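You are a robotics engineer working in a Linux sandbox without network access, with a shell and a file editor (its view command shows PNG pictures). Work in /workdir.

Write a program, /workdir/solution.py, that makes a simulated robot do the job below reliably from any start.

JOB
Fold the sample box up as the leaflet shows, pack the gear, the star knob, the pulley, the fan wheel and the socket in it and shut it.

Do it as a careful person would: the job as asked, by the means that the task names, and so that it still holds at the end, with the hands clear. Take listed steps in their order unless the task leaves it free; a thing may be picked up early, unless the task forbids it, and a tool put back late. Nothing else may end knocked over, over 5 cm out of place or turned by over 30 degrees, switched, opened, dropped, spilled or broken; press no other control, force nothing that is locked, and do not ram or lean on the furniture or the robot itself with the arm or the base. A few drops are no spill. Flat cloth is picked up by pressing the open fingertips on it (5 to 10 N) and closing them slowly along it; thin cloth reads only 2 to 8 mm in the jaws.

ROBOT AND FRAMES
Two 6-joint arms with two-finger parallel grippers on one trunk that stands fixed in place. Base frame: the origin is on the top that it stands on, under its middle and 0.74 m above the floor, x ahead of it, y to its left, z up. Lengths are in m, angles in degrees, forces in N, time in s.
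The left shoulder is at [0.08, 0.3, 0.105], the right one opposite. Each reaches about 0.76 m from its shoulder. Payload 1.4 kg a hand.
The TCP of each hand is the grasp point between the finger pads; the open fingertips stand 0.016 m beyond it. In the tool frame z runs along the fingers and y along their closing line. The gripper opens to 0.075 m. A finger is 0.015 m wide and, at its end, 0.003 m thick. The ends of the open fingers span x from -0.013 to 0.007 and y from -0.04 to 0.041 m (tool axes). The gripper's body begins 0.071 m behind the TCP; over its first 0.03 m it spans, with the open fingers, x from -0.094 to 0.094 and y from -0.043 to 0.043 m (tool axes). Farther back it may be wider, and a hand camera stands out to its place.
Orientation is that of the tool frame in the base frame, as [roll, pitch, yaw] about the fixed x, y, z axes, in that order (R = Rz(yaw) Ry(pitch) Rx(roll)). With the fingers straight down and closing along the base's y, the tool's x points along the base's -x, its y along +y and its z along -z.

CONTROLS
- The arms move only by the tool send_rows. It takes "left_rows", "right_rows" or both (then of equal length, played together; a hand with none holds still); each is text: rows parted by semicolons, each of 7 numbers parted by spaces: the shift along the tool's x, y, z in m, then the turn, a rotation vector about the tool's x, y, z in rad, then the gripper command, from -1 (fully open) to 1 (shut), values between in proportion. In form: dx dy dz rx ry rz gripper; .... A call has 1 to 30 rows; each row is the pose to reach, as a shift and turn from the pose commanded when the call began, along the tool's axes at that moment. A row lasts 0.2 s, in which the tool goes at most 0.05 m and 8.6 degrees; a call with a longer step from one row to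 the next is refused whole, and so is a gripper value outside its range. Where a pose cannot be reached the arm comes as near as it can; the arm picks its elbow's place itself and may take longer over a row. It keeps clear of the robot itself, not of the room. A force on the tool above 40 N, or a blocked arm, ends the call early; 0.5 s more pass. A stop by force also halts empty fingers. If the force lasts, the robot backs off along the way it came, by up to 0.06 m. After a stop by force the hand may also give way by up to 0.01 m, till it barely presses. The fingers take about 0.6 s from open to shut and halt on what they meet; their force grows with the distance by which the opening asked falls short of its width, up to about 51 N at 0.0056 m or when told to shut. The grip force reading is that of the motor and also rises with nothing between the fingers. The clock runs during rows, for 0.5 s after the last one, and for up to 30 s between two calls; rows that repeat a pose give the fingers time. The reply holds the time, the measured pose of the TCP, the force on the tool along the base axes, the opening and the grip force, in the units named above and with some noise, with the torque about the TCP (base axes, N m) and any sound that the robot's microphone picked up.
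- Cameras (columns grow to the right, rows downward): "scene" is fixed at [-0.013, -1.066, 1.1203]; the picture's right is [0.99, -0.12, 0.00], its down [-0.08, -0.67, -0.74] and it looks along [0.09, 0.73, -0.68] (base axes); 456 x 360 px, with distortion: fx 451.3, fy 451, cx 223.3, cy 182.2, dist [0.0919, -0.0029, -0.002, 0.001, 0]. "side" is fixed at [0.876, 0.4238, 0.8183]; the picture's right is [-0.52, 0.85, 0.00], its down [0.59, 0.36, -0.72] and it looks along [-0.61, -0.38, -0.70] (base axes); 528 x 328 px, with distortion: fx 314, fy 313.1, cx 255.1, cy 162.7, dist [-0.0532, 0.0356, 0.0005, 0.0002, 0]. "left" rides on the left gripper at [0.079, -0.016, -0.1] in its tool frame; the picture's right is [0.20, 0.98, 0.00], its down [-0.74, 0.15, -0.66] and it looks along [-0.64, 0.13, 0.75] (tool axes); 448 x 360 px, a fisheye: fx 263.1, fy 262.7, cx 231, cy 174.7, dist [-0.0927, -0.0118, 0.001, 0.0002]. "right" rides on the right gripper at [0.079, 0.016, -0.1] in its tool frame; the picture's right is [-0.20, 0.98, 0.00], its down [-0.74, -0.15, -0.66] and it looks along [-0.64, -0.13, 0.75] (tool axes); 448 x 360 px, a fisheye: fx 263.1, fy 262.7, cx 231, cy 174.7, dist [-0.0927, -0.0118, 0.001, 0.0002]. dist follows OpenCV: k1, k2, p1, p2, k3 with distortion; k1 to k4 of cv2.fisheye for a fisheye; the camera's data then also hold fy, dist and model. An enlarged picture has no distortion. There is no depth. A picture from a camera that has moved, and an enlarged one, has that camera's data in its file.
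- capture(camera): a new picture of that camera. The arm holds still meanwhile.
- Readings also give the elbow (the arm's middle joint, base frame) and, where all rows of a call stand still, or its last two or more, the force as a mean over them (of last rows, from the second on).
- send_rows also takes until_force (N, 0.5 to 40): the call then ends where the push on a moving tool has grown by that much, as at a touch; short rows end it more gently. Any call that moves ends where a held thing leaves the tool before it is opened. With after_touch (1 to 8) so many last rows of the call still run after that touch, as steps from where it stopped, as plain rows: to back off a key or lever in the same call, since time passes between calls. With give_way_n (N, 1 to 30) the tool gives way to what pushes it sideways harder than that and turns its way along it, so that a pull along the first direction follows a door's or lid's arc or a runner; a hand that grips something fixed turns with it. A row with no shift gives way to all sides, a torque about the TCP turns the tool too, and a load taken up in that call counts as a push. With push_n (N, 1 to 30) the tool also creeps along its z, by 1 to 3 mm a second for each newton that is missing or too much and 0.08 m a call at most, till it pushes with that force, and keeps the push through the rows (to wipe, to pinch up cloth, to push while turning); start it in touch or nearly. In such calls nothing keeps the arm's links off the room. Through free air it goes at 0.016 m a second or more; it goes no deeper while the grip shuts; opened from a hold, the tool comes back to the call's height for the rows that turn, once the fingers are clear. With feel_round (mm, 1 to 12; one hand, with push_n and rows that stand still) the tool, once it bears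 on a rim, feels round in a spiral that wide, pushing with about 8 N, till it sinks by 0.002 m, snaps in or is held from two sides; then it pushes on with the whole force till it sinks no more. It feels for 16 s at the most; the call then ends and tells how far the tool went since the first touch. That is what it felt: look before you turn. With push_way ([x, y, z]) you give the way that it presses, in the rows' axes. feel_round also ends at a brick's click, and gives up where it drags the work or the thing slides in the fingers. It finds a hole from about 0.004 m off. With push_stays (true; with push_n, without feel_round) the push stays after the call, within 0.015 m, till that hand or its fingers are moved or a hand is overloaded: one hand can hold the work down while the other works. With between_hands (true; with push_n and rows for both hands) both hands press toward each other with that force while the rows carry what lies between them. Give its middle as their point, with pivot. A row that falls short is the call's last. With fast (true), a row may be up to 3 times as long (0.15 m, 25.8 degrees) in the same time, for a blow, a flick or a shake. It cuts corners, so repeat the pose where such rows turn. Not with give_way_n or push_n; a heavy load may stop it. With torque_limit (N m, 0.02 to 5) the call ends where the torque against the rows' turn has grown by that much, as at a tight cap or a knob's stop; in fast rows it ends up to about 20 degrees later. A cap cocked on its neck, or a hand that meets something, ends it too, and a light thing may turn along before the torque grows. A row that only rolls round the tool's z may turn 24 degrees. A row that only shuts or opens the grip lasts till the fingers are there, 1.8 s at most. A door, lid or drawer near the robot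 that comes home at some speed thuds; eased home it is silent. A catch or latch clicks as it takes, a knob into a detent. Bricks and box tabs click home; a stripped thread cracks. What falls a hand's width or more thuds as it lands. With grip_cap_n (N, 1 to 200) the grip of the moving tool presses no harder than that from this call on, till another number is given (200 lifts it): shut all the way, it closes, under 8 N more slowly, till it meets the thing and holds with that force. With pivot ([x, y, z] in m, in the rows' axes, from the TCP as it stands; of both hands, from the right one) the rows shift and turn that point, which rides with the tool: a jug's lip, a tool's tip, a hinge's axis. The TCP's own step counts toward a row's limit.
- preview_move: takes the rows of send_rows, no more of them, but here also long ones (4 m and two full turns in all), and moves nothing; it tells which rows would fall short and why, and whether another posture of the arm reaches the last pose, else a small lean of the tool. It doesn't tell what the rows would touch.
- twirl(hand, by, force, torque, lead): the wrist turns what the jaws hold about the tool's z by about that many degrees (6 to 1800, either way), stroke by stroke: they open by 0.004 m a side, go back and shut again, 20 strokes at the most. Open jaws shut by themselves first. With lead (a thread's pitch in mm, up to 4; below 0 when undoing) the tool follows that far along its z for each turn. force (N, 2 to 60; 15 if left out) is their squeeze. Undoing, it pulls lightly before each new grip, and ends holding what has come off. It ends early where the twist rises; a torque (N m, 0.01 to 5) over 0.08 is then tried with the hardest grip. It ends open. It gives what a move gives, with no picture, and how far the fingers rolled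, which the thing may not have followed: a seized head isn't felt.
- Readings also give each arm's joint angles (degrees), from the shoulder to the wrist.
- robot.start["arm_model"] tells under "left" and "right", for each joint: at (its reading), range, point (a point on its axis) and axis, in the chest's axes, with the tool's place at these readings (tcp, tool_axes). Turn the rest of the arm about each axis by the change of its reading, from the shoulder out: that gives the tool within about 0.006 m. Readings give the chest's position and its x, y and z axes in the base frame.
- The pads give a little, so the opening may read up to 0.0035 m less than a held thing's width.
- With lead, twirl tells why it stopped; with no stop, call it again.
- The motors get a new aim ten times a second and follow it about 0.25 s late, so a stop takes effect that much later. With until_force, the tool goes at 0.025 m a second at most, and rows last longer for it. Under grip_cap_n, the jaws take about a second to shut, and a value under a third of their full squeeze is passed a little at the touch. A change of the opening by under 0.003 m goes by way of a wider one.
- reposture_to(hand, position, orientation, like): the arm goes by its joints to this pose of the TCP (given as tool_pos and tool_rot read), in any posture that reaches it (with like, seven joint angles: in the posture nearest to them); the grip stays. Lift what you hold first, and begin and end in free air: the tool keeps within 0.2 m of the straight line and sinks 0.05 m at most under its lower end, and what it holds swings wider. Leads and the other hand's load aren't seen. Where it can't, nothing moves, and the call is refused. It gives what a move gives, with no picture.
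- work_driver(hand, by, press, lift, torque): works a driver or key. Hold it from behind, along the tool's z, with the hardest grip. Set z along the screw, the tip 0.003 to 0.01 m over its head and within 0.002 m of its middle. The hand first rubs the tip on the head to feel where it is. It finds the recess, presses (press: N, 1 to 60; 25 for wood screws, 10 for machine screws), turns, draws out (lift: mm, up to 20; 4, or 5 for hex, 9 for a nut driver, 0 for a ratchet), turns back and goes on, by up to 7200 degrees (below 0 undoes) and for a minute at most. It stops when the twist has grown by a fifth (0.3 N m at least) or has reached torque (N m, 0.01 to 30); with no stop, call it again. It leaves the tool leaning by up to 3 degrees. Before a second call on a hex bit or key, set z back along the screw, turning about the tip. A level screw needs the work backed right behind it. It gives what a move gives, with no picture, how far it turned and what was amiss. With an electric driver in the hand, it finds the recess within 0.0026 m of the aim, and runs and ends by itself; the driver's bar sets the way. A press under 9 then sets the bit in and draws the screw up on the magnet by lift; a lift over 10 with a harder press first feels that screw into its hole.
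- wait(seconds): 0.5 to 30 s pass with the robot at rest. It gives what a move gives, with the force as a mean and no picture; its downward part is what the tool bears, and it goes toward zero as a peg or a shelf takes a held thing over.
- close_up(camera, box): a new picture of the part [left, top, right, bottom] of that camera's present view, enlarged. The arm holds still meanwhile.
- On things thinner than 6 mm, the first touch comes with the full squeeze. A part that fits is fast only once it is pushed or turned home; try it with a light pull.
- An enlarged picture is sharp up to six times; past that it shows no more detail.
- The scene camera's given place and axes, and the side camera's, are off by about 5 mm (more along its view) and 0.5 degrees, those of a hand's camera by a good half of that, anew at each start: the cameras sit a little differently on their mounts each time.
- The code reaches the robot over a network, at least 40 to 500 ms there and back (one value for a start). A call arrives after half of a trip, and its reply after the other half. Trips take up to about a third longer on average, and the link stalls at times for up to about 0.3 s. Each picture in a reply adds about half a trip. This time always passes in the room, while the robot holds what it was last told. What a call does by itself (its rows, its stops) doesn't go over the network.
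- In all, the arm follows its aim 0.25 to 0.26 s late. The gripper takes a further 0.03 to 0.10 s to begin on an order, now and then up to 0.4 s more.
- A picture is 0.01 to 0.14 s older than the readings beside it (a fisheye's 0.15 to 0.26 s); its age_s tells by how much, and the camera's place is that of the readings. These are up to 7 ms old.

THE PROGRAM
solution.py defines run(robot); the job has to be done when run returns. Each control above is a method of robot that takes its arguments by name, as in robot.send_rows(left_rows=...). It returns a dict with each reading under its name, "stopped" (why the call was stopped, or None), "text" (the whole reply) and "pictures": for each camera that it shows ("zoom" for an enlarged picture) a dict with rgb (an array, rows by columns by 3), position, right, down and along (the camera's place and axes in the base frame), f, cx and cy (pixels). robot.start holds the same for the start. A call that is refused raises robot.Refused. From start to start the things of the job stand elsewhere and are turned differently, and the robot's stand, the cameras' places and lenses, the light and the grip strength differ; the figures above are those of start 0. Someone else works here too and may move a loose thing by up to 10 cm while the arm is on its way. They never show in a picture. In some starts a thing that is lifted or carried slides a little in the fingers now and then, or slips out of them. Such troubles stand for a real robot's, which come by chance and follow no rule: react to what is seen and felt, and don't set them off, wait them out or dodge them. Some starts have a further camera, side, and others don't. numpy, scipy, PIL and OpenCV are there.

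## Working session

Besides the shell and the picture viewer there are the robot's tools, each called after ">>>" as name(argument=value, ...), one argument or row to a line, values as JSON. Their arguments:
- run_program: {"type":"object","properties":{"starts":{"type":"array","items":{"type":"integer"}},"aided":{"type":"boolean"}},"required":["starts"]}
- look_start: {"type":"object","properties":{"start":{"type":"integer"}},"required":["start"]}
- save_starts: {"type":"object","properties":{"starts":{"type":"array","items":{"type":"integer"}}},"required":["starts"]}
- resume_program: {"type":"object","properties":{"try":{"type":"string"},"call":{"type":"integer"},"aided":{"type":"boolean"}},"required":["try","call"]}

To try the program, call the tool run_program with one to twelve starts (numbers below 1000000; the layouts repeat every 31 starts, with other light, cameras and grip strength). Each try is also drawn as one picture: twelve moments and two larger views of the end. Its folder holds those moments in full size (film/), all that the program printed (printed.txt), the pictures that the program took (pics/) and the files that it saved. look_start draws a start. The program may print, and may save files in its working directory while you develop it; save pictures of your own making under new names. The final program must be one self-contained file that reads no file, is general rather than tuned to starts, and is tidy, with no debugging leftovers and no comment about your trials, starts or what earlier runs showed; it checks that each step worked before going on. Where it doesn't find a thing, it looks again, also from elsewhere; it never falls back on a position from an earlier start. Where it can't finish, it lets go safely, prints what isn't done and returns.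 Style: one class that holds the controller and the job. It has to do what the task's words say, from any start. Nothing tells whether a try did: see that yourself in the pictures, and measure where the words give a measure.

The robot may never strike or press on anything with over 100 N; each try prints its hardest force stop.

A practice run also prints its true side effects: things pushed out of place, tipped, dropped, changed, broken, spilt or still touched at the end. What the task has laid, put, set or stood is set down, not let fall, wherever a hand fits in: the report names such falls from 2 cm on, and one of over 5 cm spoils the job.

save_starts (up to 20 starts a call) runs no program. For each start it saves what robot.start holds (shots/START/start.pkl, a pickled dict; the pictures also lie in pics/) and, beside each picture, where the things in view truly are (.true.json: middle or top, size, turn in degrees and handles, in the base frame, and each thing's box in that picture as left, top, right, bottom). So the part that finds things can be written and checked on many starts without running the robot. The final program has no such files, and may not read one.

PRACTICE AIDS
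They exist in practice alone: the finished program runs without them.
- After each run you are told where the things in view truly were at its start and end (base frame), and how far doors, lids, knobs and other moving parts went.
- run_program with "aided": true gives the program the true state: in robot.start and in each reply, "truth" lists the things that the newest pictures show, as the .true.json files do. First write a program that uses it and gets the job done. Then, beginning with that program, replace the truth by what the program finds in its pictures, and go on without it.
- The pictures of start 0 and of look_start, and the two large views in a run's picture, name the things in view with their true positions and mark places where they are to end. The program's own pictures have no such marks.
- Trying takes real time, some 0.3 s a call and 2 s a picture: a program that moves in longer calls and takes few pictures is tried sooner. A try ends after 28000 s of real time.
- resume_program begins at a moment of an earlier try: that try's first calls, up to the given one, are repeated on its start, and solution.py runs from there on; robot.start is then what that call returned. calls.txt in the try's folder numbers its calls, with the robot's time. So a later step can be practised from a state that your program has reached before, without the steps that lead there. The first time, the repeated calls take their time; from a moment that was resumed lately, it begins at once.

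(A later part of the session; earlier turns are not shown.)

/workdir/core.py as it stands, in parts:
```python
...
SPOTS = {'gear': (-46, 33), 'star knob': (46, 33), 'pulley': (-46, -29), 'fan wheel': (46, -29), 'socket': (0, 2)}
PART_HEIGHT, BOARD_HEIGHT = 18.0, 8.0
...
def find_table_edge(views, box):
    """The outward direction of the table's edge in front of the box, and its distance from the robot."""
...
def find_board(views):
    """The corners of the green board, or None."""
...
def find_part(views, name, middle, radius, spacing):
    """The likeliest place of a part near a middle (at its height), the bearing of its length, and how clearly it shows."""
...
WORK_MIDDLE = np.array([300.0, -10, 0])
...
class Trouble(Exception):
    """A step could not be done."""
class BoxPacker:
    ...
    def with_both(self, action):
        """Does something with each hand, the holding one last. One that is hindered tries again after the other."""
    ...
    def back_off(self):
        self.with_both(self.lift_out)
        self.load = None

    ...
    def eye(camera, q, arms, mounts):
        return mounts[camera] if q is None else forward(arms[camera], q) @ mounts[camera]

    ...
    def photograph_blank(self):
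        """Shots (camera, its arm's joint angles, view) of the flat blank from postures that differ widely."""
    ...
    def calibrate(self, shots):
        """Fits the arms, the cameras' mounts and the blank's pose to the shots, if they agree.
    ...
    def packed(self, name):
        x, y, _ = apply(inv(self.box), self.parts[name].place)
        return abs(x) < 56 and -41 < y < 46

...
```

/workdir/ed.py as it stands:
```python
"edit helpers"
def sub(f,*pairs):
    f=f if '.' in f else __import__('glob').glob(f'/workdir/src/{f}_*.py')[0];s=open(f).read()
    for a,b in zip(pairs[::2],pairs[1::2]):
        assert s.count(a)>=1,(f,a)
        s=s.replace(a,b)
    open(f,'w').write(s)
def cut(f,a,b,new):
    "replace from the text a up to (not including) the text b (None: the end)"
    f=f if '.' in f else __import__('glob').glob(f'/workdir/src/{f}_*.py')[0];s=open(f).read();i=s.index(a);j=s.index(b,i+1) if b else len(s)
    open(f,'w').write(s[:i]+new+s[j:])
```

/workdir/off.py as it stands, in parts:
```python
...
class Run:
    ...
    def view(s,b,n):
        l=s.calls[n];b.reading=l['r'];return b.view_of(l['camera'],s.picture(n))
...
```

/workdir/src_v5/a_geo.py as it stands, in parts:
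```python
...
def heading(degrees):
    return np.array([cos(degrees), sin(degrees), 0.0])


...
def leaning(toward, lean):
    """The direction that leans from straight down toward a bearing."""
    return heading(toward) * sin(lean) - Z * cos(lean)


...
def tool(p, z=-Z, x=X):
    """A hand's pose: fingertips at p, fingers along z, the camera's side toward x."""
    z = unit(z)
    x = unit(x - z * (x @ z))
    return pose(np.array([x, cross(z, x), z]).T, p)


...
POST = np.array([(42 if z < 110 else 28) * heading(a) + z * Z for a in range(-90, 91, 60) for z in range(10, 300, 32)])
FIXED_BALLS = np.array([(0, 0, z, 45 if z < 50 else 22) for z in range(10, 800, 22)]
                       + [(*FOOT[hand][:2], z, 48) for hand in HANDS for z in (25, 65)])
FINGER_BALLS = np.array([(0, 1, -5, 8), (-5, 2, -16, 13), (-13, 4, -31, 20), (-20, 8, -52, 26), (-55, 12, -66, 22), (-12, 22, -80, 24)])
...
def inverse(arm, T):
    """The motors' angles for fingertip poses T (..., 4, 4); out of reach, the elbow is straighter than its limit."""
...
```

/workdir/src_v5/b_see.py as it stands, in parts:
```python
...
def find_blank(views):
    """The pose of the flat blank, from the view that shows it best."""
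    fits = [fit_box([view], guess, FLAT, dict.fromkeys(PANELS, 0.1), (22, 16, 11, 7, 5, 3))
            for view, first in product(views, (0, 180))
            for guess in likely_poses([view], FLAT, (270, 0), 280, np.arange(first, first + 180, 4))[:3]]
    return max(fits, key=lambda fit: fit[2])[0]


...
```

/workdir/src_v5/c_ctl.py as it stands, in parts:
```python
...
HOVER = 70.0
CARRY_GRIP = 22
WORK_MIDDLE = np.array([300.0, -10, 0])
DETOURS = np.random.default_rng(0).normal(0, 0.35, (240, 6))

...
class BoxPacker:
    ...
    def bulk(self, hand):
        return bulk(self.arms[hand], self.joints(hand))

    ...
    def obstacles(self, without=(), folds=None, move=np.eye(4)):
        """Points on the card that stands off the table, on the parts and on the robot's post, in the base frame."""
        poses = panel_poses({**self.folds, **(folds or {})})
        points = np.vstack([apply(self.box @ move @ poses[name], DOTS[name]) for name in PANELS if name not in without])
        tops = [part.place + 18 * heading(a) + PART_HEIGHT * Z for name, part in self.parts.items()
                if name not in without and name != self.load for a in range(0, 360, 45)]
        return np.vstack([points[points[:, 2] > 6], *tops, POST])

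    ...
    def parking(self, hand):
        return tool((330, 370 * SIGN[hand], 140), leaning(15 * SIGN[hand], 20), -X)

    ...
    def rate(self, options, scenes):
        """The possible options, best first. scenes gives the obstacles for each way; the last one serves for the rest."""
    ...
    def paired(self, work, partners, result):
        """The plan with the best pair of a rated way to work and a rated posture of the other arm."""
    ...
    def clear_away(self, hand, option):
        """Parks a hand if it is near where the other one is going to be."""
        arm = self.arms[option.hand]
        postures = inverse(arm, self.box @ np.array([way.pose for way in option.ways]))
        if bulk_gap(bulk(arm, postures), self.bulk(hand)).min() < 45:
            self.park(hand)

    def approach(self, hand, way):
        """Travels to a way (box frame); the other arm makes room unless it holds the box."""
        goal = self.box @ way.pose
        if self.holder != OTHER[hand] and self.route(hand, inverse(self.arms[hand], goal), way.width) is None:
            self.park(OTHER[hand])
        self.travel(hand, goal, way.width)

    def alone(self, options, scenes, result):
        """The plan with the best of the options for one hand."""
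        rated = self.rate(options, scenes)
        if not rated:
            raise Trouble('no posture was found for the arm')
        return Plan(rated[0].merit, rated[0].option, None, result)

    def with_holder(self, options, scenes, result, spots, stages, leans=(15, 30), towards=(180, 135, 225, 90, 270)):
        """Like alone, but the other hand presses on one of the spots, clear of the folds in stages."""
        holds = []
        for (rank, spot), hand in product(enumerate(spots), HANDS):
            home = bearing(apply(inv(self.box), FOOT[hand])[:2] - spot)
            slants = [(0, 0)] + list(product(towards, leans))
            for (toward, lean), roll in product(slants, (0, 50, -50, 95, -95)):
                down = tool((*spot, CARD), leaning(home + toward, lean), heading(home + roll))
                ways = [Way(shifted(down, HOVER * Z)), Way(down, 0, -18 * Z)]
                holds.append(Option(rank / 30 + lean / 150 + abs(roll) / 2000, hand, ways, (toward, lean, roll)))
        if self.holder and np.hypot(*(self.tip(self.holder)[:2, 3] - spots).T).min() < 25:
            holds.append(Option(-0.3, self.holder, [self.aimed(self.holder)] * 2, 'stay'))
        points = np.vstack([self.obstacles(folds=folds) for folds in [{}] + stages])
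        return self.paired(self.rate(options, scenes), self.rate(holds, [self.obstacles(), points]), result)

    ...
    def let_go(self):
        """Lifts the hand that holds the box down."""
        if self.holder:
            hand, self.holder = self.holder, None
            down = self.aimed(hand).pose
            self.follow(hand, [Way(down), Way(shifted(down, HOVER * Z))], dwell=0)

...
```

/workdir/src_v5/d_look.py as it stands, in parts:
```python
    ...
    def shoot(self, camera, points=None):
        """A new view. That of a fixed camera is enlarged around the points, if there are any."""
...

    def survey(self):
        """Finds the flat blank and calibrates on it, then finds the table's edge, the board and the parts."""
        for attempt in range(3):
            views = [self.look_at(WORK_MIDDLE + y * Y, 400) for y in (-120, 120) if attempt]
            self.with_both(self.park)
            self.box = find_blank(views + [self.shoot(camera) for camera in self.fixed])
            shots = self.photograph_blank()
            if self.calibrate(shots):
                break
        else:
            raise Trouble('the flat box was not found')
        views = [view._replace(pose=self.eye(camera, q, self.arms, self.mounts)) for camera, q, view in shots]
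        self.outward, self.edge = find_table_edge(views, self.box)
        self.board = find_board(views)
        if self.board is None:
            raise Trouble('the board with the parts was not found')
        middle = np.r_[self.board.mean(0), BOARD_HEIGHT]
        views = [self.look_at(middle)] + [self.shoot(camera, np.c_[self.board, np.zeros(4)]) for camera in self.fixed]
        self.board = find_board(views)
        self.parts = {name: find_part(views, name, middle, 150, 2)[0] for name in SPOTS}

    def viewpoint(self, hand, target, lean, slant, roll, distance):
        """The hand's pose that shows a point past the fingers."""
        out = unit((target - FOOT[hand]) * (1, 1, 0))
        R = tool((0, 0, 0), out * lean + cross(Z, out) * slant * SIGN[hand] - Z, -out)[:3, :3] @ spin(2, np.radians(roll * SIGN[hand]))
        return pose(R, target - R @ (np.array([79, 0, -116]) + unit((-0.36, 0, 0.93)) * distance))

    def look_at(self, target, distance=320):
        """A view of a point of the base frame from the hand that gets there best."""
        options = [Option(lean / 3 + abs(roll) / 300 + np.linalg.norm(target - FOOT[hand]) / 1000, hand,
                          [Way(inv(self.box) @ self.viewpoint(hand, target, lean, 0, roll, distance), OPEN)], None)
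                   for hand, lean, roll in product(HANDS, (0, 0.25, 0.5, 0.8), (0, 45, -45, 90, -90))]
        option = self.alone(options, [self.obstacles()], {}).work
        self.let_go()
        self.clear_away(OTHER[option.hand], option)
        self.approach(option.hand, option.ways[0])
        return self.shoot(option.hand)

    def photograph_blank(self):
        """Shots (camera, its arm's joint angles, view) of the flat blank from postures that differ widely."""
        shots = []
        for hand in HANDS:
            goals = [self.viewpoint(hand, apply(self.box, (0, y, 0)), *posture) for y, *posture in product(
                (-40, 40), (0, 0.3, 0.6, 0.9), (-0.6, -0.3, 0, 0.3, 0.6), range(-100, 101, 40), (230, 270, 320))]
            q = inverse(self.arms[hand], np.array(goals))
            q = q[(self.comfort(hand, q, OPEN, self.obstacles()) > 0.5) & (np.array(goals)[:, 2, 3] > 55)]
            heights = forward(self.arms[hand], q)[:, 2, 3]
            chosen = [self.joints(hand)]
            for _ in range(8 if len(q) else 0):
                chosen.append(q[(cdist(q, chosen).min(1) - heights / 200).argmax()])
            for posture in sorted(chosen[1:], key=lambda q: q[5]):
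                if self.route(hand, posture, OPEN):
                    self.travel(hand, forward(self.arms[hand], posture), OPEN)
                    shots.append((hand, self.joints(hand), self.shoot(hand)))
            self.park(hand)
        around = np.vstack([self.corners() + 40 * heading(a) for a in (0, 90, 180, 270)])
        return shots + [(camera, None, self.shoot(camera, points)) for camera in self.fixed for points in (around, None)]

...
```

View /tmp/a.png

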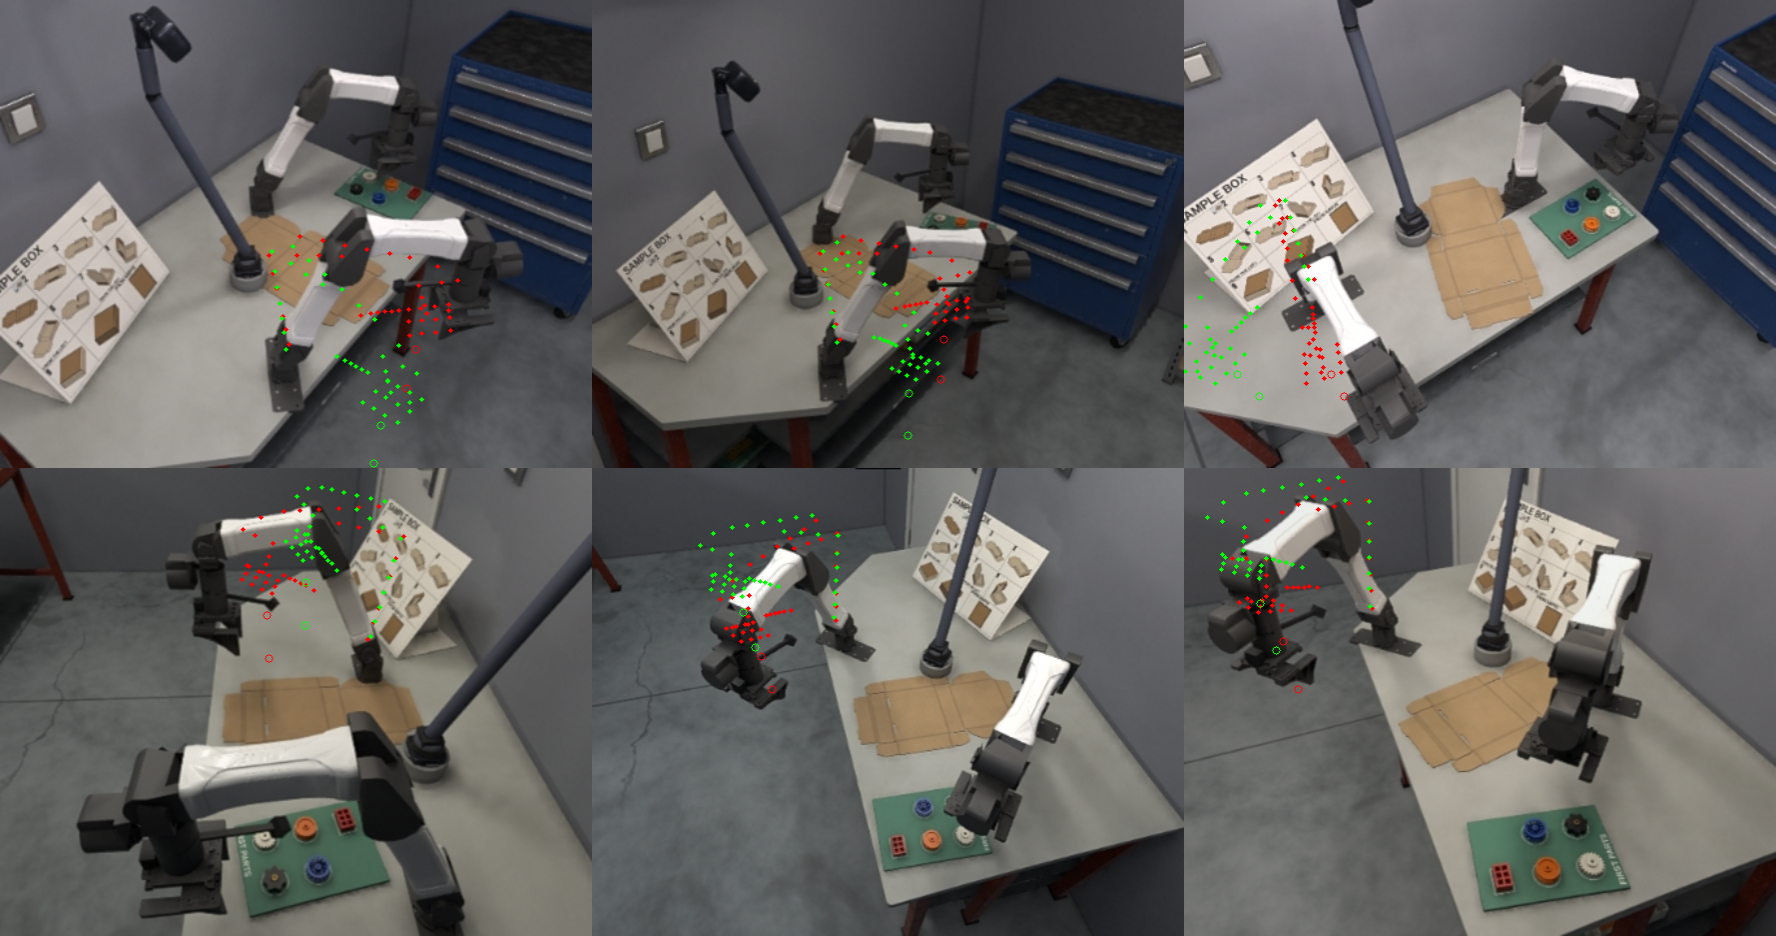

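```bash
cd /workdir; cat > /tmp/e.py <<'E'
from ed import *
sub('a',"FIXED_BALLS = np.array([(0, 0, z, 45 if z < 50 else 22) for z in range(10, 800, 22)]\n                       + [(*FOOT[hand][:2], z, 48) for hand in HANDS for z in (25, 65)])",
"FIXED_BALLS = np.array([(0, 0, z, 45) for z in (10, 32)] + list(np.linspace((0, 0, 60, 26), (-166, 0, 543, 24), 24))\n                       + [(*FOOT[hand][:2], z, 48) for hand in HANDS for z in (25, 65)])")
sub('c',"        return tool((330, 370 * SIGN[hand], 140), leaning(15 * SIGN[hand], 20), -X)",
"        return tool(FOOT[hand] + 280 * heading(PARKING[hand]) + 140 * Z, leaning(PARKING[hand], 20), -heading(PARKING[hand]))",
"CARRY_GRIP = 22\n","CARRY_GRIP = 22\nPARKING = {'left': 15, 'right': -55}\n")
cut('d',"    def look_at(","    def photograph_blank",'''    def look_at(self, target, distance=320):
        """A view of a point of the base frame from the hand that gets there best."""
        options = [Option(abs(lean) / 3 + abs(roll) / 300 + nearer / 400 + np.linalg.norm(target - FOOT[hand]) / 1000, hand,
                          [Way(inv(self.box) @ self.viewpoint(hand, target, lean, 0, roll, distance - nearer), OPEN)], None)
                   for hand, lean, roll, nearer in product(HANDS, (-0.2, 0, 0.25, 0.5, 0.8), (0, 45, -45, 90, -90), (0, 60))]
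        option = self.alone(options, [self.obstacles()], {}).work
        self.let_go()
        self.clear_away(OTHER[option.hand], option)
        self.approach(option.hand, option.ways[0])
        return self.shoot(option.hand)

''')
cut('c',"    def alone(","    def with_holder",'''    def alone(self, options, scenes, result):
        """The plan with the best of the options for one hand, while the other one is parked."""
        parked = [Rated(1, Option(0, hand, [], None), bulk(arm, inverse(arm, self.parking(hand)[None]))) for hand, arm in self.arms.items()]
        return self.paired(self.rate(options, scenes), parked, result)._replace(hold=None)

''')
cut('d',"    def survey(","    def viewpoint",'''    def survey(self):
        """Finds the flat blank and calibrates on it, then finds the table's edge, the board and the parts."""
        if not self.calibrated:
            self.box = find_blank([self.shoot(camera) for camera in self.fixed])
            ...
''') if 0 else None
E
python3 -c "exec(open('/tmp/e.py').read())"; cat t44.py; sed -n 1,200p runs/056_*/../056*start0*/dev.txt 2>/dev/null | head -5; ls runs | tail -14
```

```text
"replay the looks of runs"
from off import *
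import re
class Replay(Dev):
    def call(s,control,**a):
        while s.queue:
            n=s.queue.pop(0);l=s.R.calls[n]
            if l['camera']==a.get('camera'): s.reading=l['r'];return dict(pictures={a['camera'] if control=='capture' else 'zoom':s.R.picture(n)}|{'zoom':s.R.picture(n)})
        raise Stop
def replay(R,rec,drop=()):
    b=R.bot(state=rec['state']);ns=R.shots(rec['n'],rec['last']);first=[]
    for n in ns:
        if R.calls[n]['camera'] in [R.calls[m]['camera'] for m in first]: break
        first.append(n)
    views=[R.view(b,n) for n in first if R.calls[n]['camera'] not in drop]
    share=BoxPacker.understand(b,views,rec['a'][0] if rec['a'] else ());return b,share,views
if __name__=='__main__':
  drop=os.environ.get('DROP','').split()
  for name in sys.argv[1:]:
    R=Run(name);E=[]
    for rec in R.looks:
        if 'last' not in rec: continue
        b,share,_=replay(R,rec,drop);tb=rec['box'];e=np.linalg.norm((inv(tb)@b.box)[:2,3]) if tb is not None else 0
        fe=max([abs(b.folds[k]-v) for k,v in rec['folds'].items() if k in b.folds]+[0]);E.append((e,fe,share))
        if e>4 or fe>9 or share<.55: print('  ',rec['n'],errs(b.box,b.folds,tb,rec['folds'],6),'share %.2f'%share)
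    print(name,len(E),np.round(np.mean(E,0),2))
42 calibration 20 [3.3 9.5 1.9 0.8 7.3 3.4 2.3 1.9 2.9 5.1 21 2.2 1.9 2.0 1.0 1.7 1.6 3.2 1.4 1.3 2.3 1.5] prior 5.7 2.9 
survey box [-1.1 -0.9] 0.2  edge -44 327 at [187 -7.0] 45 ['scene', 'side']
  offsets (array([-0.2, 0.6, 1.0, 3.0, -0.3, 0.2]), array([18.1, 1.0, -1.0])) (array([-0.5, 0.7, 0.1, -3.0, -3.0, 0.1]), array([-8.6, -6.1, -2.4]))
  board [1.5 -0.7] g [0.3 -2.6] sk [2.2 -1.0] p [1.8 -0.4] fw [1.5 0.6] s [1.4 -0.6] yaw -1
== MARK 46 survey t=80 cpu=12
055_start9
055_start94
056_start0
056_start10
056_start108
056_start118
056_start13
056_start16
056_start17
056_start19
056_start23
056_start30
056_start6
056_start8
```

```bash
cd /workdir; grep -h -B3 "has been moved" runs/05[3-6]*/dev.txt | cut -c1-170 | head -40; echo; grep -H "^[a-z].*: " runs/056*/dev.txt | grep -v "plan" | cut -c1-200; cat runs/056_start16/printed.txt | head -20; ls runs/056_start16
```

```text
465 look moved [0.2 -11.7] 1 f=0 lf=63 | err box [0.6 -0.5] -0.2  share 0.71 cpu 0.1
  plan  m0.95: l (np.float64(437.39484888322744), 24) 
478 look moved [15.3 -68] -7 bw=39 | err box [0.0 -1.0] -0.2  share 0.71 cpu 0.5
pack the gear: the box has been moved
--
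595 spot fan wheel False fw [-3.8 127] in box [176 420] z [0.008, 0.026] tilt 0
597 spot fan wheel True fw [0.6 1.3] in box [176 420] z [0.008, 0.026] tilt 0
599 look moved [-2.5 1.1] 0  | err box [2.5 -1.1] -0.0  share 0.88 cpu 0.1
pack the fan wheel: the fan wheel has been moved

runs/056_start0/dev.txt:roll the inner wall home: the tabs have not clicked home
runs/056_start0/dev.txt:roll the inner wall home: the tabs have not clicked home
runs/056_start0/dev.txt:roll the inner wall home: the inner wall is caught on the ears
runs/056_start0/dev.txt:roll the inner wall home: the inner wall is caught on the ears
runs/056_start0/dev.txt:roll the inner wall home: the inner wall is caught on the ears
runs/056_start0/dev.txt:roll the inner wall home: the tabs have not clicked home
runs/056_start0/dev.txt:roll the inner wall home: the inner wall is caught on the ears
runs/056_start16/dev.txt:lift the left lid wing: the left arm was stopped: stopped in row 3 (left hand): the force on the tool passed its limit at 40 N (the readings are from after the stop); the comm
runs/056_start16/dev.txt:lift the left lid wing: the left arm was stopped: stopped in row 4 (left hand): the force on the tool passed its limit at 40 N (the readings are from after the stop); the comm
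runs/056_start16/dev.txt:lift the left lid wing: the left arm was stopped: stopped in row 5 (left hand): the force on the tool passed its limit at 40 N (the readings are from after the stop); the comm
runs/056_start16/dev.txt:lift the left lid wing: the left arm was stopped: stopped in row 4 (left hand): the force on the tool passed its limit at 40 N (the readings are from after the stop); the comm
runs/056_start19/dev.txt:roll the inner wall home: the inner wall is caught on the ears
runs/056_start30/dev.txt:crease the inner wall: no posture was found for the arms
runs/056_start30/dev.txt:fold the back wall: no posture was found for the arms
runs/056_start30/dev.txt:lift the right lid wing: the right arm was stopped: stopped in row 4 (right hand): the force on the tool passed its limit at 40 N (the readings are from after the stop); the c
runs/056_start30/dev.txt:lift the right lid wing: the right arm was stopped: stopped in row 5 (right hand): the force on the tool passed its limit at 40 N (the readings are from after the stop); the c
runs/056_start6/dev.txt:pack the socket: the left arm cannot reach
DONE after shut the lid
calls.txt
dev.txt
film
film.png
log.pkl
pics
printed.txt
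solution.py
```

```bash
cd /workdir; grep -n -A40 "MARK.*fold the back wall" runs/056_start16/dev.txt | cut -c1-220 | head -60; cat t49.py; grep -h "nip" runs/056*/dev.txt | awk '{print $3,$4,$5}' | tr '\n' ';' | cut -c1-3000
```

```text
132:== MARK 367 fold the back wall t=534 cpu=40
133-  plan llw m1.00: l (1, 0, 28) 
134-373 look  | err box [-0.6 -0.0] 0.1  share 0.79 cpu 0.2
135-  >> 377 stopped in row 3 (left hand): the force on the tool passed its limit at 40 N (the readings are from after the stop); the commanded pose is now the measured one
136-382 look bw=40 f=40 | err box [-0.0 -0.5] -0.3  share 0.80 cpu 0.2
137-lift the left lid wing: the left arm was stopped: stopped in row 3 (left hand): the force on the tool passed its limit at 40 N (the readings are from after the stop); the commanded pose is now the measured one
138-384 station [371 -78] 45 does 6 merit 0.70 
139-  plan llw m1.00: l (1, 0, 28) 
140-388 look  | err box [-0.9 0.6] -0.4  share 0.80 cpu 0.1
141-393 nip 64.1 61.2 11.5 
142-  >> 397 stopped in row 4 (left hand): the force on the tool passed its limit at 40 N (the readings are from after the stop); the commanded pose is now the measured one
143-401 look bw=38 f=38 llw=9 | err box [-0.9 0.3] -0.4 llw-5 share 0.78 cpu 0.1
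144-lift the left lid wing: the left arm was stopped: stopped in row 4 (left hand): the force on the tool passed its limit at 40 N (the readings are from after the stop); the commanded pose is now the measured one
145-402 station [369 -80] 45 does 6 merit 0.88 
146-  plan llw m0.94: l (1, 0, 28) 
147-406 look  | err box [-1.0 0.1] -0.4 llw-4 share 0.79 cpu 0.2
148-  >> 410 stopped in row 5 (left hand): the force on the tool passed its limit at 40 N (the readings are from after the stop); the commanded pose is now the measured one
149-414 look  | err box [-0.4 1.1] -0.1 llw-4 share 0.79 cpu 0.2
150-lift the left lid wing: the left arm was stopped: stopped in row 5 (left hand): the force on the tool passed its limit at 40 N (the readings are from after the stop); the commanded pose is now the measured one
151-415 station [369 -79] 45 does 6 merit 0.94 
152-  plan llw m0.93: l (1, -25, 28) 
153-419 look  | err box [-0.3 0.5] -0.2 llw-5 share 0.77 cpu 0.1
154-  >> 423 stopped in row 4 (left hand): the force on the tool passed its limit at 40 N (the readings are from after the stop); the commanded pose is now the measured one
155-427 look  | err box [-0.4 0.7] -0.1 llw-6 share 0.79 cpu 0.1
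156-lift the left lid wing: the left arm was stopped: stopped in row 4 (left hand): the force on the tool passed its limit at 40 N (the readings are from after the stop); the commanded pose is now the measured one
157-428 station [368 -80] 45 does 6 merit 0.61 
158-  plan llw m0.95: l (1, 25, 28) 
159-432 look  | err box [-0.6 -0.0] 0.0 llw-4 share 0.79 cpu 0.2
160-437 nip 63.7 58.6 13.9 
161-442 nip 67.3 53.3 6.4 
162-447 look llw=29 | err box [-0.4 0.7] -0.2  share 0.77 cpu 0.2
163-== MARK 447 lift the left lid wing t=643 cpu=48
164-  plan rlw m1.00: l (-1, 0, 28) 
165-451 look  | err box [-0.9 0.3] -0.3  share 0.74 cpu 0.1
166-456 nip 70.0 67.1 14.3 
167-461 nip 70.5 54.2 7.7 
168-466 look moved [3.8 0.3] 0 bw=36 f=36 rlw=34 | err box [-0.5 -0.3] -0.2 rlw-3 llw-3 share 0.73 cpu 0.2
169-== MARK 466 lift the right lid wing t=669 cpu=49
170-  plan lf m0.77: l (-1, 0, 28) 
171-470 look  | err box [-0.8 0.0] -0.1 rlw-3 llw-3 share 0.73 cpu 0.1
172-475 nip 62.8 59.9 14.3 
from devbot import *
run,hand=sys.argv[1:3];a,b=map(int,sys.argv[3:5])
L=pickle.load(open(f'runs/{run}/log.pkl','rb'))['calls']
s=Dev.__new__(Dev)
for l in L:
    if a<=l['n']<=b and l['control'] in('send_rows','wait'):
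        s.restore(l['state']);r=l['r'];T=s.tip(hand);w=s.width(hand)
        print(l['n'],'q',np.degrees(s.joints(hand)),'tips',apply(T,(0,w/2,0)),apply(T,(0,-w/2,0)),'w %.1f'%w,'F',np.array(r[hand+'_ft_force'])@s.box[:3,:3],'M',np.round(r[hand+'_moment'],2).tolist(),'aimF',s.aim[hand].force,(r.get('stopped') or '')[:20])
67.6 65.5 9.7;70.9 61.4 8.9;63.6 55.5 8.2;61.9 34.7 0.1;59.7 37.5 8.5;66.2 64.4 10.0;67.8 60.0 10.0;63.2 61.6 12.3;63.5 55.5 7.3;68.3 65.6 12.5;54.9 10.2 0.1;58.4 45.9 6.9;67.6 65.0 9.2;67.5 51.2 6.0;64.5 28.8 0.1;68.5 51.7 5.4;62.5 59.5 9.1;63.2 47.8 2.3;63.7 41.1 3.9;64.9 50.2 0.1;67.3 59.9 5.8;64.5 62.6 8.1;67.5 57.7 6.7;66.1 46.9 0.0;65.9 53.5 5.8;66.2 34.8 0.0;66.2 50.9 5.7;59.3 55.1 6.9;60.5 46.7 5.0;61.7 59.5 9.0;61.5 54.0 6.8;66.7 64.3 11.1;65.9 57.6 7.6;67.9 46.3 0.1;65.7 46.6 2.2;58.6 32.4 4.8;61.5 44.7 0.0;62.2 50.6 7.3;63.6 61.2 8.6;64.2 54.6 6.1;64.5 62.9 11.1;65.2 55.7 6.6;66.2 63.8 9.7;67.6 58.5 5.9;68.1 65.9 9.8;67.4 58.8 8.3;64.5 62.4 9.6;64.8 57.2 9.0;64.1 61.2 11.5;63.7 58.6 13.9;67.3 53.3 6.4;70.0 67.1 14.3;70.5 54.2 7.7;62.8 59.9 14.3;66.5 52.8 7.4;65.1 63.5 9.8;66.9 58.5 8.8;65.4 63.3 10.1;66.9 58.9 8.8;68.7 66.1 13.3;68.0 55.3 7.5;64.6 61.2 7.9;65.7 52.7 7.6;63.9 60.4 8.1;62.0 53.4 8.5;63.4 60.3 8.6;65.1 56.0 7.3;67.9 65.3 10.5;66.1 58.0 6.3;67.0 43.6 0.1;68.9 56.6 5.5;65.1 45.0 0.0;67.7 54.4 6.0;60.8 31.7 0.1;63.0 49.5 4.6;66.9 65.2 9.0;69.6 61.4 8.5;62.8 60.6 14.1;64.9 56.9 9.3;70.1 67.0 15.0;68.8 53.1 6.0;64.2 61.5 12.5;63.7 55.8 9.7;71.8 51.6 0.1;70.8 58.9 9.2;65.6 63.7 8.3;67.9 53.7 3.1;63.7 62.5 8.1;64.5 57.5 6.6;61.9 48.9 0.2;63.0 53.5 6.3;69.1 64.9 7.9;69.5 51.2 3.6;65.4 53.0 4.0;60.8 43.1 1.3;56.1 31.0 4.4;64.7 62.6 8.2;66.0 57.5 7.0;65.6 63.9 11.8;66.4 58.1 7.3;65.4 42.9 0.0;67.0 55.5 7.2;66.2 50.2 0.1;68.0 53.7 5.7;62.9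 55.9 9.4;60.8 47.6 5.1;
```

```bash
cd /workdir; python3 t49.py 056_start16 left 373 442 | cut -c1-200; python3 t49.py 056_start16 right 452 462 | cut -c1-200
```

```text
374 q [70 23 99 59 94 22] tips [-48 203 11.5] [-123 204 7.0] w 75.0 F [-0.4 -0.4 1.7] M [0.0, 0.03, -0.03] aimF [0.0 0.0 0.0] 
375 q [70 24 100 57 94 23] tips [-49 204 5.9] [-123 205 1.4] w 75.0 F [0.9 1.2 0.6] M [0.05, 0.04, -0.03] aimF [0.0 0.0 -20] 
376 q [70 24 100 57 93 22] tips [-49 204 2.1] [-123 205 -2.1] w 74.6 F [3.0 -1.5 23] M [-0.65, 0.47, 0.05] aimF [0.0 0.0 -20] 
377 q [70 24 100 56 92 22] tips [-54 205 2.3] [-120 205 0.0] w 66.2 F [0.4 0.1 3.1] M [0.06, -0.06, -0.04] aimF [0.0 0.0 0.0] stopped in row 3 (le
378 q [70 20 89 71 93 22] tips [-51 206 70] [-126 206 66] w 75.1 F [0.4 -0.9 -0.9] M [-0.05, 0.0, -0.01] aimF [0.0 0.0 0.0] 
383 q [-10.6 -9.8 107 63 93 -14.1] tips [286 349 139] [286 349 139] w 0.0 F [-0.5 -0.2 -0.6] M [-0.03, 0.02, -0.01] aimF [0.0 0.0 0.0] 
384 q [-10.6 -9.9 107 63 93 -14.1] tips [286 349 139] [286 349 139] w 0.0 F [-0.2 0.2 -0.9] M [0.01, 0.04, -0.02] aimF [0.0 0.0 0.0] 
385 q [69 19.4 89 71 91 21] tips [-50 202 73] [-125 203 72] w 75.2 F [1.3 2.9 -1.7] M [-0.03, 0.05, 0.0] aimF [0.0 0.0 0.0] 
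389 q [70 23 100 58 94 22] tips [-49 206 10.8] [-124 206 6.0] w 75.2 F [0.1 -0.1 1.9] M [0.02, 0.05, -0.03] aimF [0.0 0.0 0.0] 
390 q [70 23 100 57 94 22] tips [-48 204 5.2] [-123 204 0.3] w 75.2 F [0.8 2.7 0.6] M [0.03, 0.01, -0.03] aimF [0.0 0.0 -20] 
391 q [70 24 100 57 93 22] tips [-49 205 1.8] [-124 206 -2.5] w 74.5 F [3.0 -0.5 26] M [-0.84, 0.51, 0.07] aimF [0.0 0.0 -20] 
392 q [70 24 101 56 93 22] tips [-56 205 0.3] [-120 205 -2.5] w 64.1 F [-1.4 -1.0 24] M [-0.14, 0.08, 0.02] aimF [0.0 0.0 -20] 
393 q [61 18.2 108 50 77 14.2] tips [-55 207 -0.3] [-114 206 14.9] w 61.2 F [-4.6 -0.7 24] M [0.43, -0.55, -0.2] aimF [0.0 0.0 0.0] 
394 q [62 18.0 106 51 78 14.8] tips [-49 204 5.4] [-122 204 22] w 75.0 F [0.9 2.2 -0.7] M [-0.01, 0.06, 0.05] aimF [0.0 0.0 0.0] 
395 q [70 24 100 57 94 22] tips [-49 204 4.9] [-124 204 0.1] w 75.0 F [3.7 4.4 0.2] M [-0.09, 0.04, -0.06] aimF [0.0 0.0 -20] 
396 q [70 24 100 57 93 22] tips [-50 205 1.5] [-124 205 -2.5] w 74.4 F [3.4 -0.7 25] M [-0.82, 0.59, 0.05] aimF [0.0 0.0 -20] 
397 q [70 23 101 56 93 22] tips [-57 204 2.6] [-122 204 0.2] w 65.0 F [-2.0 -1.0 5.5] M [0.16, -0.1, 0.01] aimF [0.0 0.0 0.0] stopped in row 4 (le
398 q [70 20 90 70 93 22] tips [-53 204 69] [-128 204 66] w 74.9 F [-1.1 -2.3 0.6] M [-0.06, 0.0, 0.0] aimF [0.0 0.0 0.0] 
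402 q [-10.3 -10.1 107 63 93 -13.9] tips [287 348 140] [287 348 140] w 0.0 F [1.1 -1.6 1.7] M [-0.03, 0.07, -0.01] aimF [0.0 0.0 0.0] 
403 q [69 19.3 90 70 91 21] tips [-49 203 71] [-124 203 70] w 75.2 F [-0.6 1.2 1.1] M [0.0, 0.02, -0.04] aimF [0.0 0.0 0.0] 
407 q [70 24 99 58 94 23] tips [-49 203 7.3] [-124 203 2.6] w 75.2 F [-0.1 0.4 1.2] M [0.02, 0.02, -0.05] aimF [0.0 0.0 0.0] 
408 q [70 24 100 57 94 23] tips [-48 204 4.8] [-123 203 0.1] w 75.1 F [2.2 2.5 3.7] M [-0.12, 0.07, 0.03] aimF [0.0 0.0 -20] 
409 q [70 24 100 57 93 22] tips [-49 205 1.6] [-123 206 -2.7] w 74.4 F [5.0 -2.5 24] M [-0.84, 0.6, 0.11] aimF [0.0 0.0 -20] 
410 q [70 23 101 56 92 22] tips [-54 204 2.3] [-121 204 -0.0] w 66.2 F [-2.1 -5.4 8.2] M [0.22, -0.1, -0.11] aimF [0.0 0.0 0.0] stopped in row 5 (le
411 q [70 21 89 71 92 22] tips [-53 206 67] [-128 206 65] w 75.0 F [-0.5 -0.6 -1.1] M [-0.01, -0.01, -0.02] aimF [0.0 0.0 0.0] 
415 q [-10.4 -9.3 106 63 93 -14.0] tips [288 347 141] [288 347 141] w 0.1 F [1.8 -1.0 0.5] M [0.02, 0.04, 0.0] aimF [0.0 0.0 0.0] 
416 q [67 24 84 72 91 19.4] tips [-46 180 72] [-121 180 71] w 75.0 F [1.1 2.1 0.0] M [-0.02, 0.03, 0.0] aimF [0.0 0.0 0.0] 
420 q [69 28 93 60 94 21] tips [-48 182 8.7] [-122 182 3.9] w 75.0 F [1.1 0.6 1.7] M [0.02, 0.0, -0.03] aimF [0.0 0.0 0.0] 
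421 q [69 28 94 59 94 21] tips [-47 182 4.9] [-122 182 0.1] w 74.9 F [0.1 -1.3 5.2] M [-0.14, 0.07, -0.01] aimF [0.0 0.0 -20] 
422 q [68 29 93 60 93 20] tips [-47 184 1.3] [-122 184 -2.8] w 74.5 F [2.6 -1.3 25] M [-0.71, 0.55, 0.11] aimF [0.0 0.0 -20] 
423 q [68 28 94 59 92 20] tips [-54 183 2.6] [-120 183 0.3] w 66.2 F [-1.5 -1.9 5.7] M [0.14, -0.07, -0.02] aimF [0.0 0.0 0.0] stopped in row 4 (le
424 q [68 26 82 74 92 21] tips [-51 184 69] [-126 183 66] w 75.1 F [-0.1 0.4 -0.7] M [-0.02, 0.04, 0.02] aimF [0.0 0.0 0.0] 
428 q [-10.1 -9.7 106 63 93 -13.8] tips [287 347 140] [287 347 140] w 0.0 F [0.5 -0.3 -0.6] M [0.0, -0.01, 0.03] aimF [0.0 0.0 0.0] 
429 q [71 13.7 98 68 91 23] tips [-47 231 70] [-123 231 69] w 75.3 F [-2.7 -4.7 0.5] M [0.07, 0.01, 0.01] aimF [0.0 0.0 0.0] 
433 q [72 19.1 106 57 94 25] tips [-49 231 8.4] [-124 231 3.6] w 75.3 F [0.8 0.0 1.3] M [-0.02, 0.04, -0.01] aimF [0.0 0.0 0.0] 
434 q [72 19.5 106 56 94 25] tips [-49 230 4.5] [-124 230 -0.3] w 75.2 F [0.8 0.2 7.1] M [-0.19, 0.06, 0.02] aimF [0.0 0.0 -20] 
435 q [72 19.8 106 55 94 24] tips [-49 232 1.7] [-123 232 -2.9] w 74.3 F [4.3 -1.3 26] M [-0.77, 0.59, 0.1] aimF [0.0 0.0 -20] 
436 q [72 19.6 107 55 93 24] tips [-56 232 -0.4] [-120 232 -3.1] w 63.7 F [-0.8 0.1 24] M [0.07, -0.05, -0.03] aimF [0.0 0.0 -20] 
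437 q [63 13.6 114 48 78 15.8] tips [-55 232 -0.3] [-112 231 13.5] w 58.6 F [-3.7 -1.7 23] M [0.44, -0.41, -0.18] aimF [0.0 0.0 0.0] 
438 q [64 13.5 112 50 79 16.4] tips [-49 230 4.7] [-122 230 21] w 75.1 F [1.8 1.6 -0.5] M [-0.04, 0.02, -0.01] aimF [0.0 0.0 0.0] 
439 q [72 19.2 106 55 94 24] tips [-49 230 4.1] [-124 231 -0.3] w 75.0 F [2.3 3.2 4.8] M [-0.2, 0.19, -0.03] aimF [0.0 0.0 -20] 
440 q [72 19.5 107 55 93 24] tips [-49 231 0.9] [-123 232 -3.0] w 74.2 F [5.2 -1.6 26] M [-0.87, 0.66, 0.12] aimF [0.0 0.0 -20] 
441 q [72 19.2 107 54 93 24] tips [-54 232 -0.2] [-122 232 -3.1] w 67.3 F [-1.4 -3.4 26] M [0.02, 0.04, -0.07] aimF [0.0 0.0 -28] 
442 q [54 12.1 119 44 63 7.7] tips [-53 232 -0.4] [-100 232 25] w 53.3 F [-0.8 -2.0 26] M [0.21, -0.3, -0.08] aimF [0.0 0.0 0.0] 
452 q [-10.7 -8.1 105 63 92 -14.3] tips [-224 -181 140] [-224 -181 140] w 0.0 F [0.6 0.4 0.5] M [0.0, 0.04, 0.0] aimF [0.0 0.0 0.0] 
453 q [-10.7 -8.1 105 63 92 -14.3] tips [-224 -181 140] [-224 -181 140] w 0.0 F [0.7 -1.0 0.1] M [0.02, 0.03, 0.01] aimF [0.0 0.0 0.0] 
454 q [-10.7 -8.1 105 63 92 -14.3] tips [-224 -181 140] [-224 -181 140] w 0.0 F [-0.4 0.8 0.3] M [-0.02, -0.02, 0.05] aimF [0.0 0.0 0.0] 
455 q [-10.7 -8.1 105 63 92 -14.3] tips [-224 -181 140] [-224 -181 140] w 0.0 F [0.3 -1.4 0.3] M [0.03, 0.02, 0.01] aimF [0.0 0.0 0.0] 
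456 q [-10.7 -8.1 105 63 92 -14.3] tips [-224 -181 140] [-224 -181 140] w 0.0 F [-0.2 -0.4 0.0] M [0.04, 0.03, -0.02] aimF [0.0 0.0 0.0] 
457 q [-10.7 -8.1 105 63 92 -14.3] tips [-224 -181 140] [-224 -181 140] w 0.0 F [0.9 -0.4 0.6] M [0.02, 0.0, 0.01] aimF [0.0 0.0 0.0] 
458 q [-10.7 -8.1 105 63 92 -14.3] tips [-224 -181 140] [-224 -181 140] w 0.0 F [-0.6 0.3 -0.3] M [0.01, 0.01, 0.01] aimF [0.0 0.0 0.0] 
459 q [-10.7 -8.1 105 63 92 -14.3] tips [-224 -181 140] [-224 -181 140] w 0.0 F [-0.6 -0.1 -0.4] M [-0.02, 0.02, 0.02] aimF [0.0 0.0 0.0] 
460 q [-10.7 -8.1 105 63 92 -14.3] tips [-224 -181 140] [-224 -181 140] w 0.0 F [0.8 -0.2 0.5] M [-0.04, 0.02, 0.01] aimF [0.0 0.0 0.0] 
461 q [-10.7 -8.1 105 63 92 -14.3] tips [-224 -181 140] [-224 -181 140] w 0.0 F [-0.1 0.3 -0.5] M [0.02, 0.05, 0.02] aimF [0.0 0.0 0.0] 
462 q [-10.7 -8.1 105 63 92 -14.3] tips [-224 -181 140] [-224 -181 140] w 0.0 F [0.1 -0.9 0.1] M [0.03, -0.01, 0.0] aimF [0.0 0.0 0.0] 
```

```bash
cd /workdir; cat > /tmp/e.py <<'E'
from ed import *
cut('d',"    def survey(","    def viewpoint",'''    def survey(self):
        """Finds the flat blank and calibrates on it, then finds the table's edge, the board and the parts."""
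        views = self.persist(self.find_box)
        self.outward, self.edge = find_table_edge(views, self.box)
        self.board = find_board(views)
        self.persist(self.find_parts)

    def persist(self, search):
        """Tries a search a few times, telling it whether to look from other places as well."""
        for attempt in range(4):
            self.whim = 0.15 * attempt
            try:
                return search(attempt > 0)
            except Trouble as trouble:
                if attempt == 3:
                    raise
                print(trouble)
                self.back_off()

    def look_around(self):
        return [self.look_at(WORK_MIDDLE + y * Y, 400) for y in (-200, 0, 200, 350)]

    def find_box(self, widely):
        """Finds the flat blank and calibrates on it. Gives the views that served for that."""
        views = self.look_around() if widely else []
        self.with_both(self.park)
        self.box = find_blank(views + [self.shoot(camera) for camera in self.fixed])
        shots = self.photograph_blank()
        self.calibrate(shots)
        return [view._replace(pose=self.eye(camera, q, self.arms, self.mounts)) for camera, q, view in shots]

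    def find_parts(self, widely=False):
        """Looks closely at the board and notes the likeliest place of each part that is not packed."""
        if widely or self.board is None:
            self.board = find_board(self.look_around() + [self.shoot(camera) for camera in self.fixed], self.board)
        if self.board is None:
            raise Trouble('the board with the parts was not found')
        views = [self.look_at(np.r_[self.board.mean(0), BOARD_HEIGHT])] + [self.shoot(camera) for camera in self.fixed]
        self.board = find_board(views, self.board)
        self.parts = {name: find_part(views, name, np.r_[self.board.mean(0), BOARD_HEIGHT], 150, 2)[0] for name in SPOTS}

''')
E
grep -n "find_board\|calibrate\|\.survey\|sightings" *.py | grep -v core.py | cut -c1-160; cat off.py; cat t53.py
```

```text
core_v2.py:569:def find_board(views):
core_v2.py:685:        """The true joint angles: the readings with the calibrated offsets."""
core_v2.py:995:        """Finds the flat blank and calibrates on it, then finds the table's edge, the board and the parts."""
core_v2.py:1002:            if self.calibrate(shots):
core_v2.py:1009:        self.board = find_board(views)
core_v2.py:1014:        self.board = find_board(views)
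core_v2.py:1053:    def calibrate(self, shots):
core_v2.py:1055:        sightings = []
core_v2.py:1061:                sightings.append((camera, q, inv(view.pose) @ blank, np.linalg.cholesky(inv(spread)).T))
core_v2.py:1074:            for camera, q, blank, weights in sightings:
core_v2.py:1082:        agreeing = [sighting[0] for sighting, misfit in zip(sightings, misfits) if misfit < 7]
core_v2.py:1084:        if min(agreeing.count(hand) for hand in HANDS) < 3 or len(agreeing) < len(sightings) - 2 or np.abs(fit.x).max() > 5:
core_v2.py:1670:            self.survey()
devbot.py:84:        BoxPacker.survey(s);tb,ang,_=s.changes(s.seen);T=s.seen
devbot.py:113:            if s.board is None: s.survey()
t20.py:13:    print(name,'first',errs(b.box,b.folds,tb,{}));m0=dict(b.mounts);ok=b.calibrate(shots)
"offline access to a logged run"
from devbot import *
import glob
from PIL import Image
class Run:
    def __init__(s,name):
        s.dir=f'/workdir/runs/{name}';L=pickle.load(open(s.dir+'/log.pkl','rb'));s.calls={l['n']:l for l in L['calls']};s.looks=L['looks']
        fs=sorted((f for f in glob.glob(s.dir+'/pics/*.png') if '/000_' not in f),key=lambda f:int(os.path.basename(f).split('_')[0]));ns=[n for n,l in s.calls.items() if n and l['pics']];s.files=dict(zip(ns[::-1],fs[::-1]))
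    def picture(s,n,cam=None):
        l=s.calls[n];cam=cam or list(l['pics'])[0];f=s.files[n] if n else f'{s.dir}/pics/000_{cam}.png';assert cam in f
        return {**l['pics'][cam],'rgb':np.array(Image.open(f).convert('RGB'))}
    def bot(s,n=None,state=None):
        b=Dev.__new__(Dev);b.log=[];b.seen={};b.restore(state or s.calls[n]['state'])
        if not hasattr(b,'arms'): b.arms=dict(NOMINAL);r=b.reading;b.reading=s.calls[0]['r'];b.first_postures={h:b.joints(h) for h in HANDS};b.reading=r
        return b
    def view(s,b,n):
        l=s.calls[n];b.reading=l['r'];return b.view_of(l['camera'],s.picture(n))
    def shots(s,a,z): return [n for n in range(a+1,z+1) if s.calls[n]['control'] in('capture','close_up')]
    def truth(s,a,z):
        T={}
        for n in s.shots(a,z): T.update({t['name']:t for t in s.calls[n]['truth'] or []})
        return T
def draw(view,poses,scale=2,reach=4,img=None):
    im=cv2.resize(view.picture['rgb'] if img is None else img,None,fx=scale,fy=scale,interpolation=cv2.INTER_CUBIC)
    dark=cv2.resize(np.uint8(view.range<np.inf),None,fx=scale,fy=scale,interpolation=cv2.INTER_NEAREST)>0;im[dark]=im[dark]*.7+(0,0,40)
    e=visible_edges(view,poses);m,c=find_edges(view,e,reach)
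    for p,k,o,d in zip(pixels(view,e.points),c,e.outer,m):
        cv2.circle(im,tuple(int(x) for x in (p+.5)*scale-.5),1,((0,255,0) if o else (0,255,255)) if k>.5 and abs(d)<2.2 else (255,0,0) if o else (255,0,255),-1)
    return im
def sheet(ims,cols,out,size=(448,360)):
    ims=[cv2.resize(i,size,interpolation=cv2.INTER_AREA) for i in ims];ims+=[ims[0]*0]*(-len(ims)%cols)
    Image.fromarray(np.vstack([np.hstack(ims[i:i+cols]) for i in range(0,len(ims),cols)])).save(out)
from off import *
import re
def shots_of(R):
    z=int(re.search(r'(\d+) calibration',open(R.dir+'/dev.txt').read()).group(1));b=R.bot(z-1);shots=[]
    for n in R.shots(0,z):
        c=R.calls[n]['camera']
        if c in HANDS or shots:
            v=R.view(b,n);shots.append((c,b.joints(c) if c in HANDS else None,v))
    return b,shots,z
if __name__=='__main__':
  R=Run(sys.argv[1]);b,shots,z=shots_of(R);ims=[]
  for c,q,view in shots:
    if c in HANDS: continue
    guesses = likely_poses([view], b.folds, b.box[:3, 3], 64, bearing(b.box[:, 0]) + np.arange(-9, 10, 3))
    fits = [fit_outline(view, blank_edges, guess, (16, 12, 9, 6, 4, 3, 3)) for guess in guesses[:2] + [b.box]]
    blank, information, count = max(fits, key=lambda fit: fit[2]);print(c,[round(f[2]) for f in fits],len(blank_edges(view,blank).points),view.pose[:3,3])
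    im=draw(view,placed(blank,FLAT))
    for p in pixels(view,np.array([(0,0,z) for z in range(0,800,20)])): cv2.circle(im,tuple(int(x) for x in p*2),3,(255,255,0),-1)
    ims.append(im)
  sheet(ims,2,'/tmp/a.png',(700,500))
```

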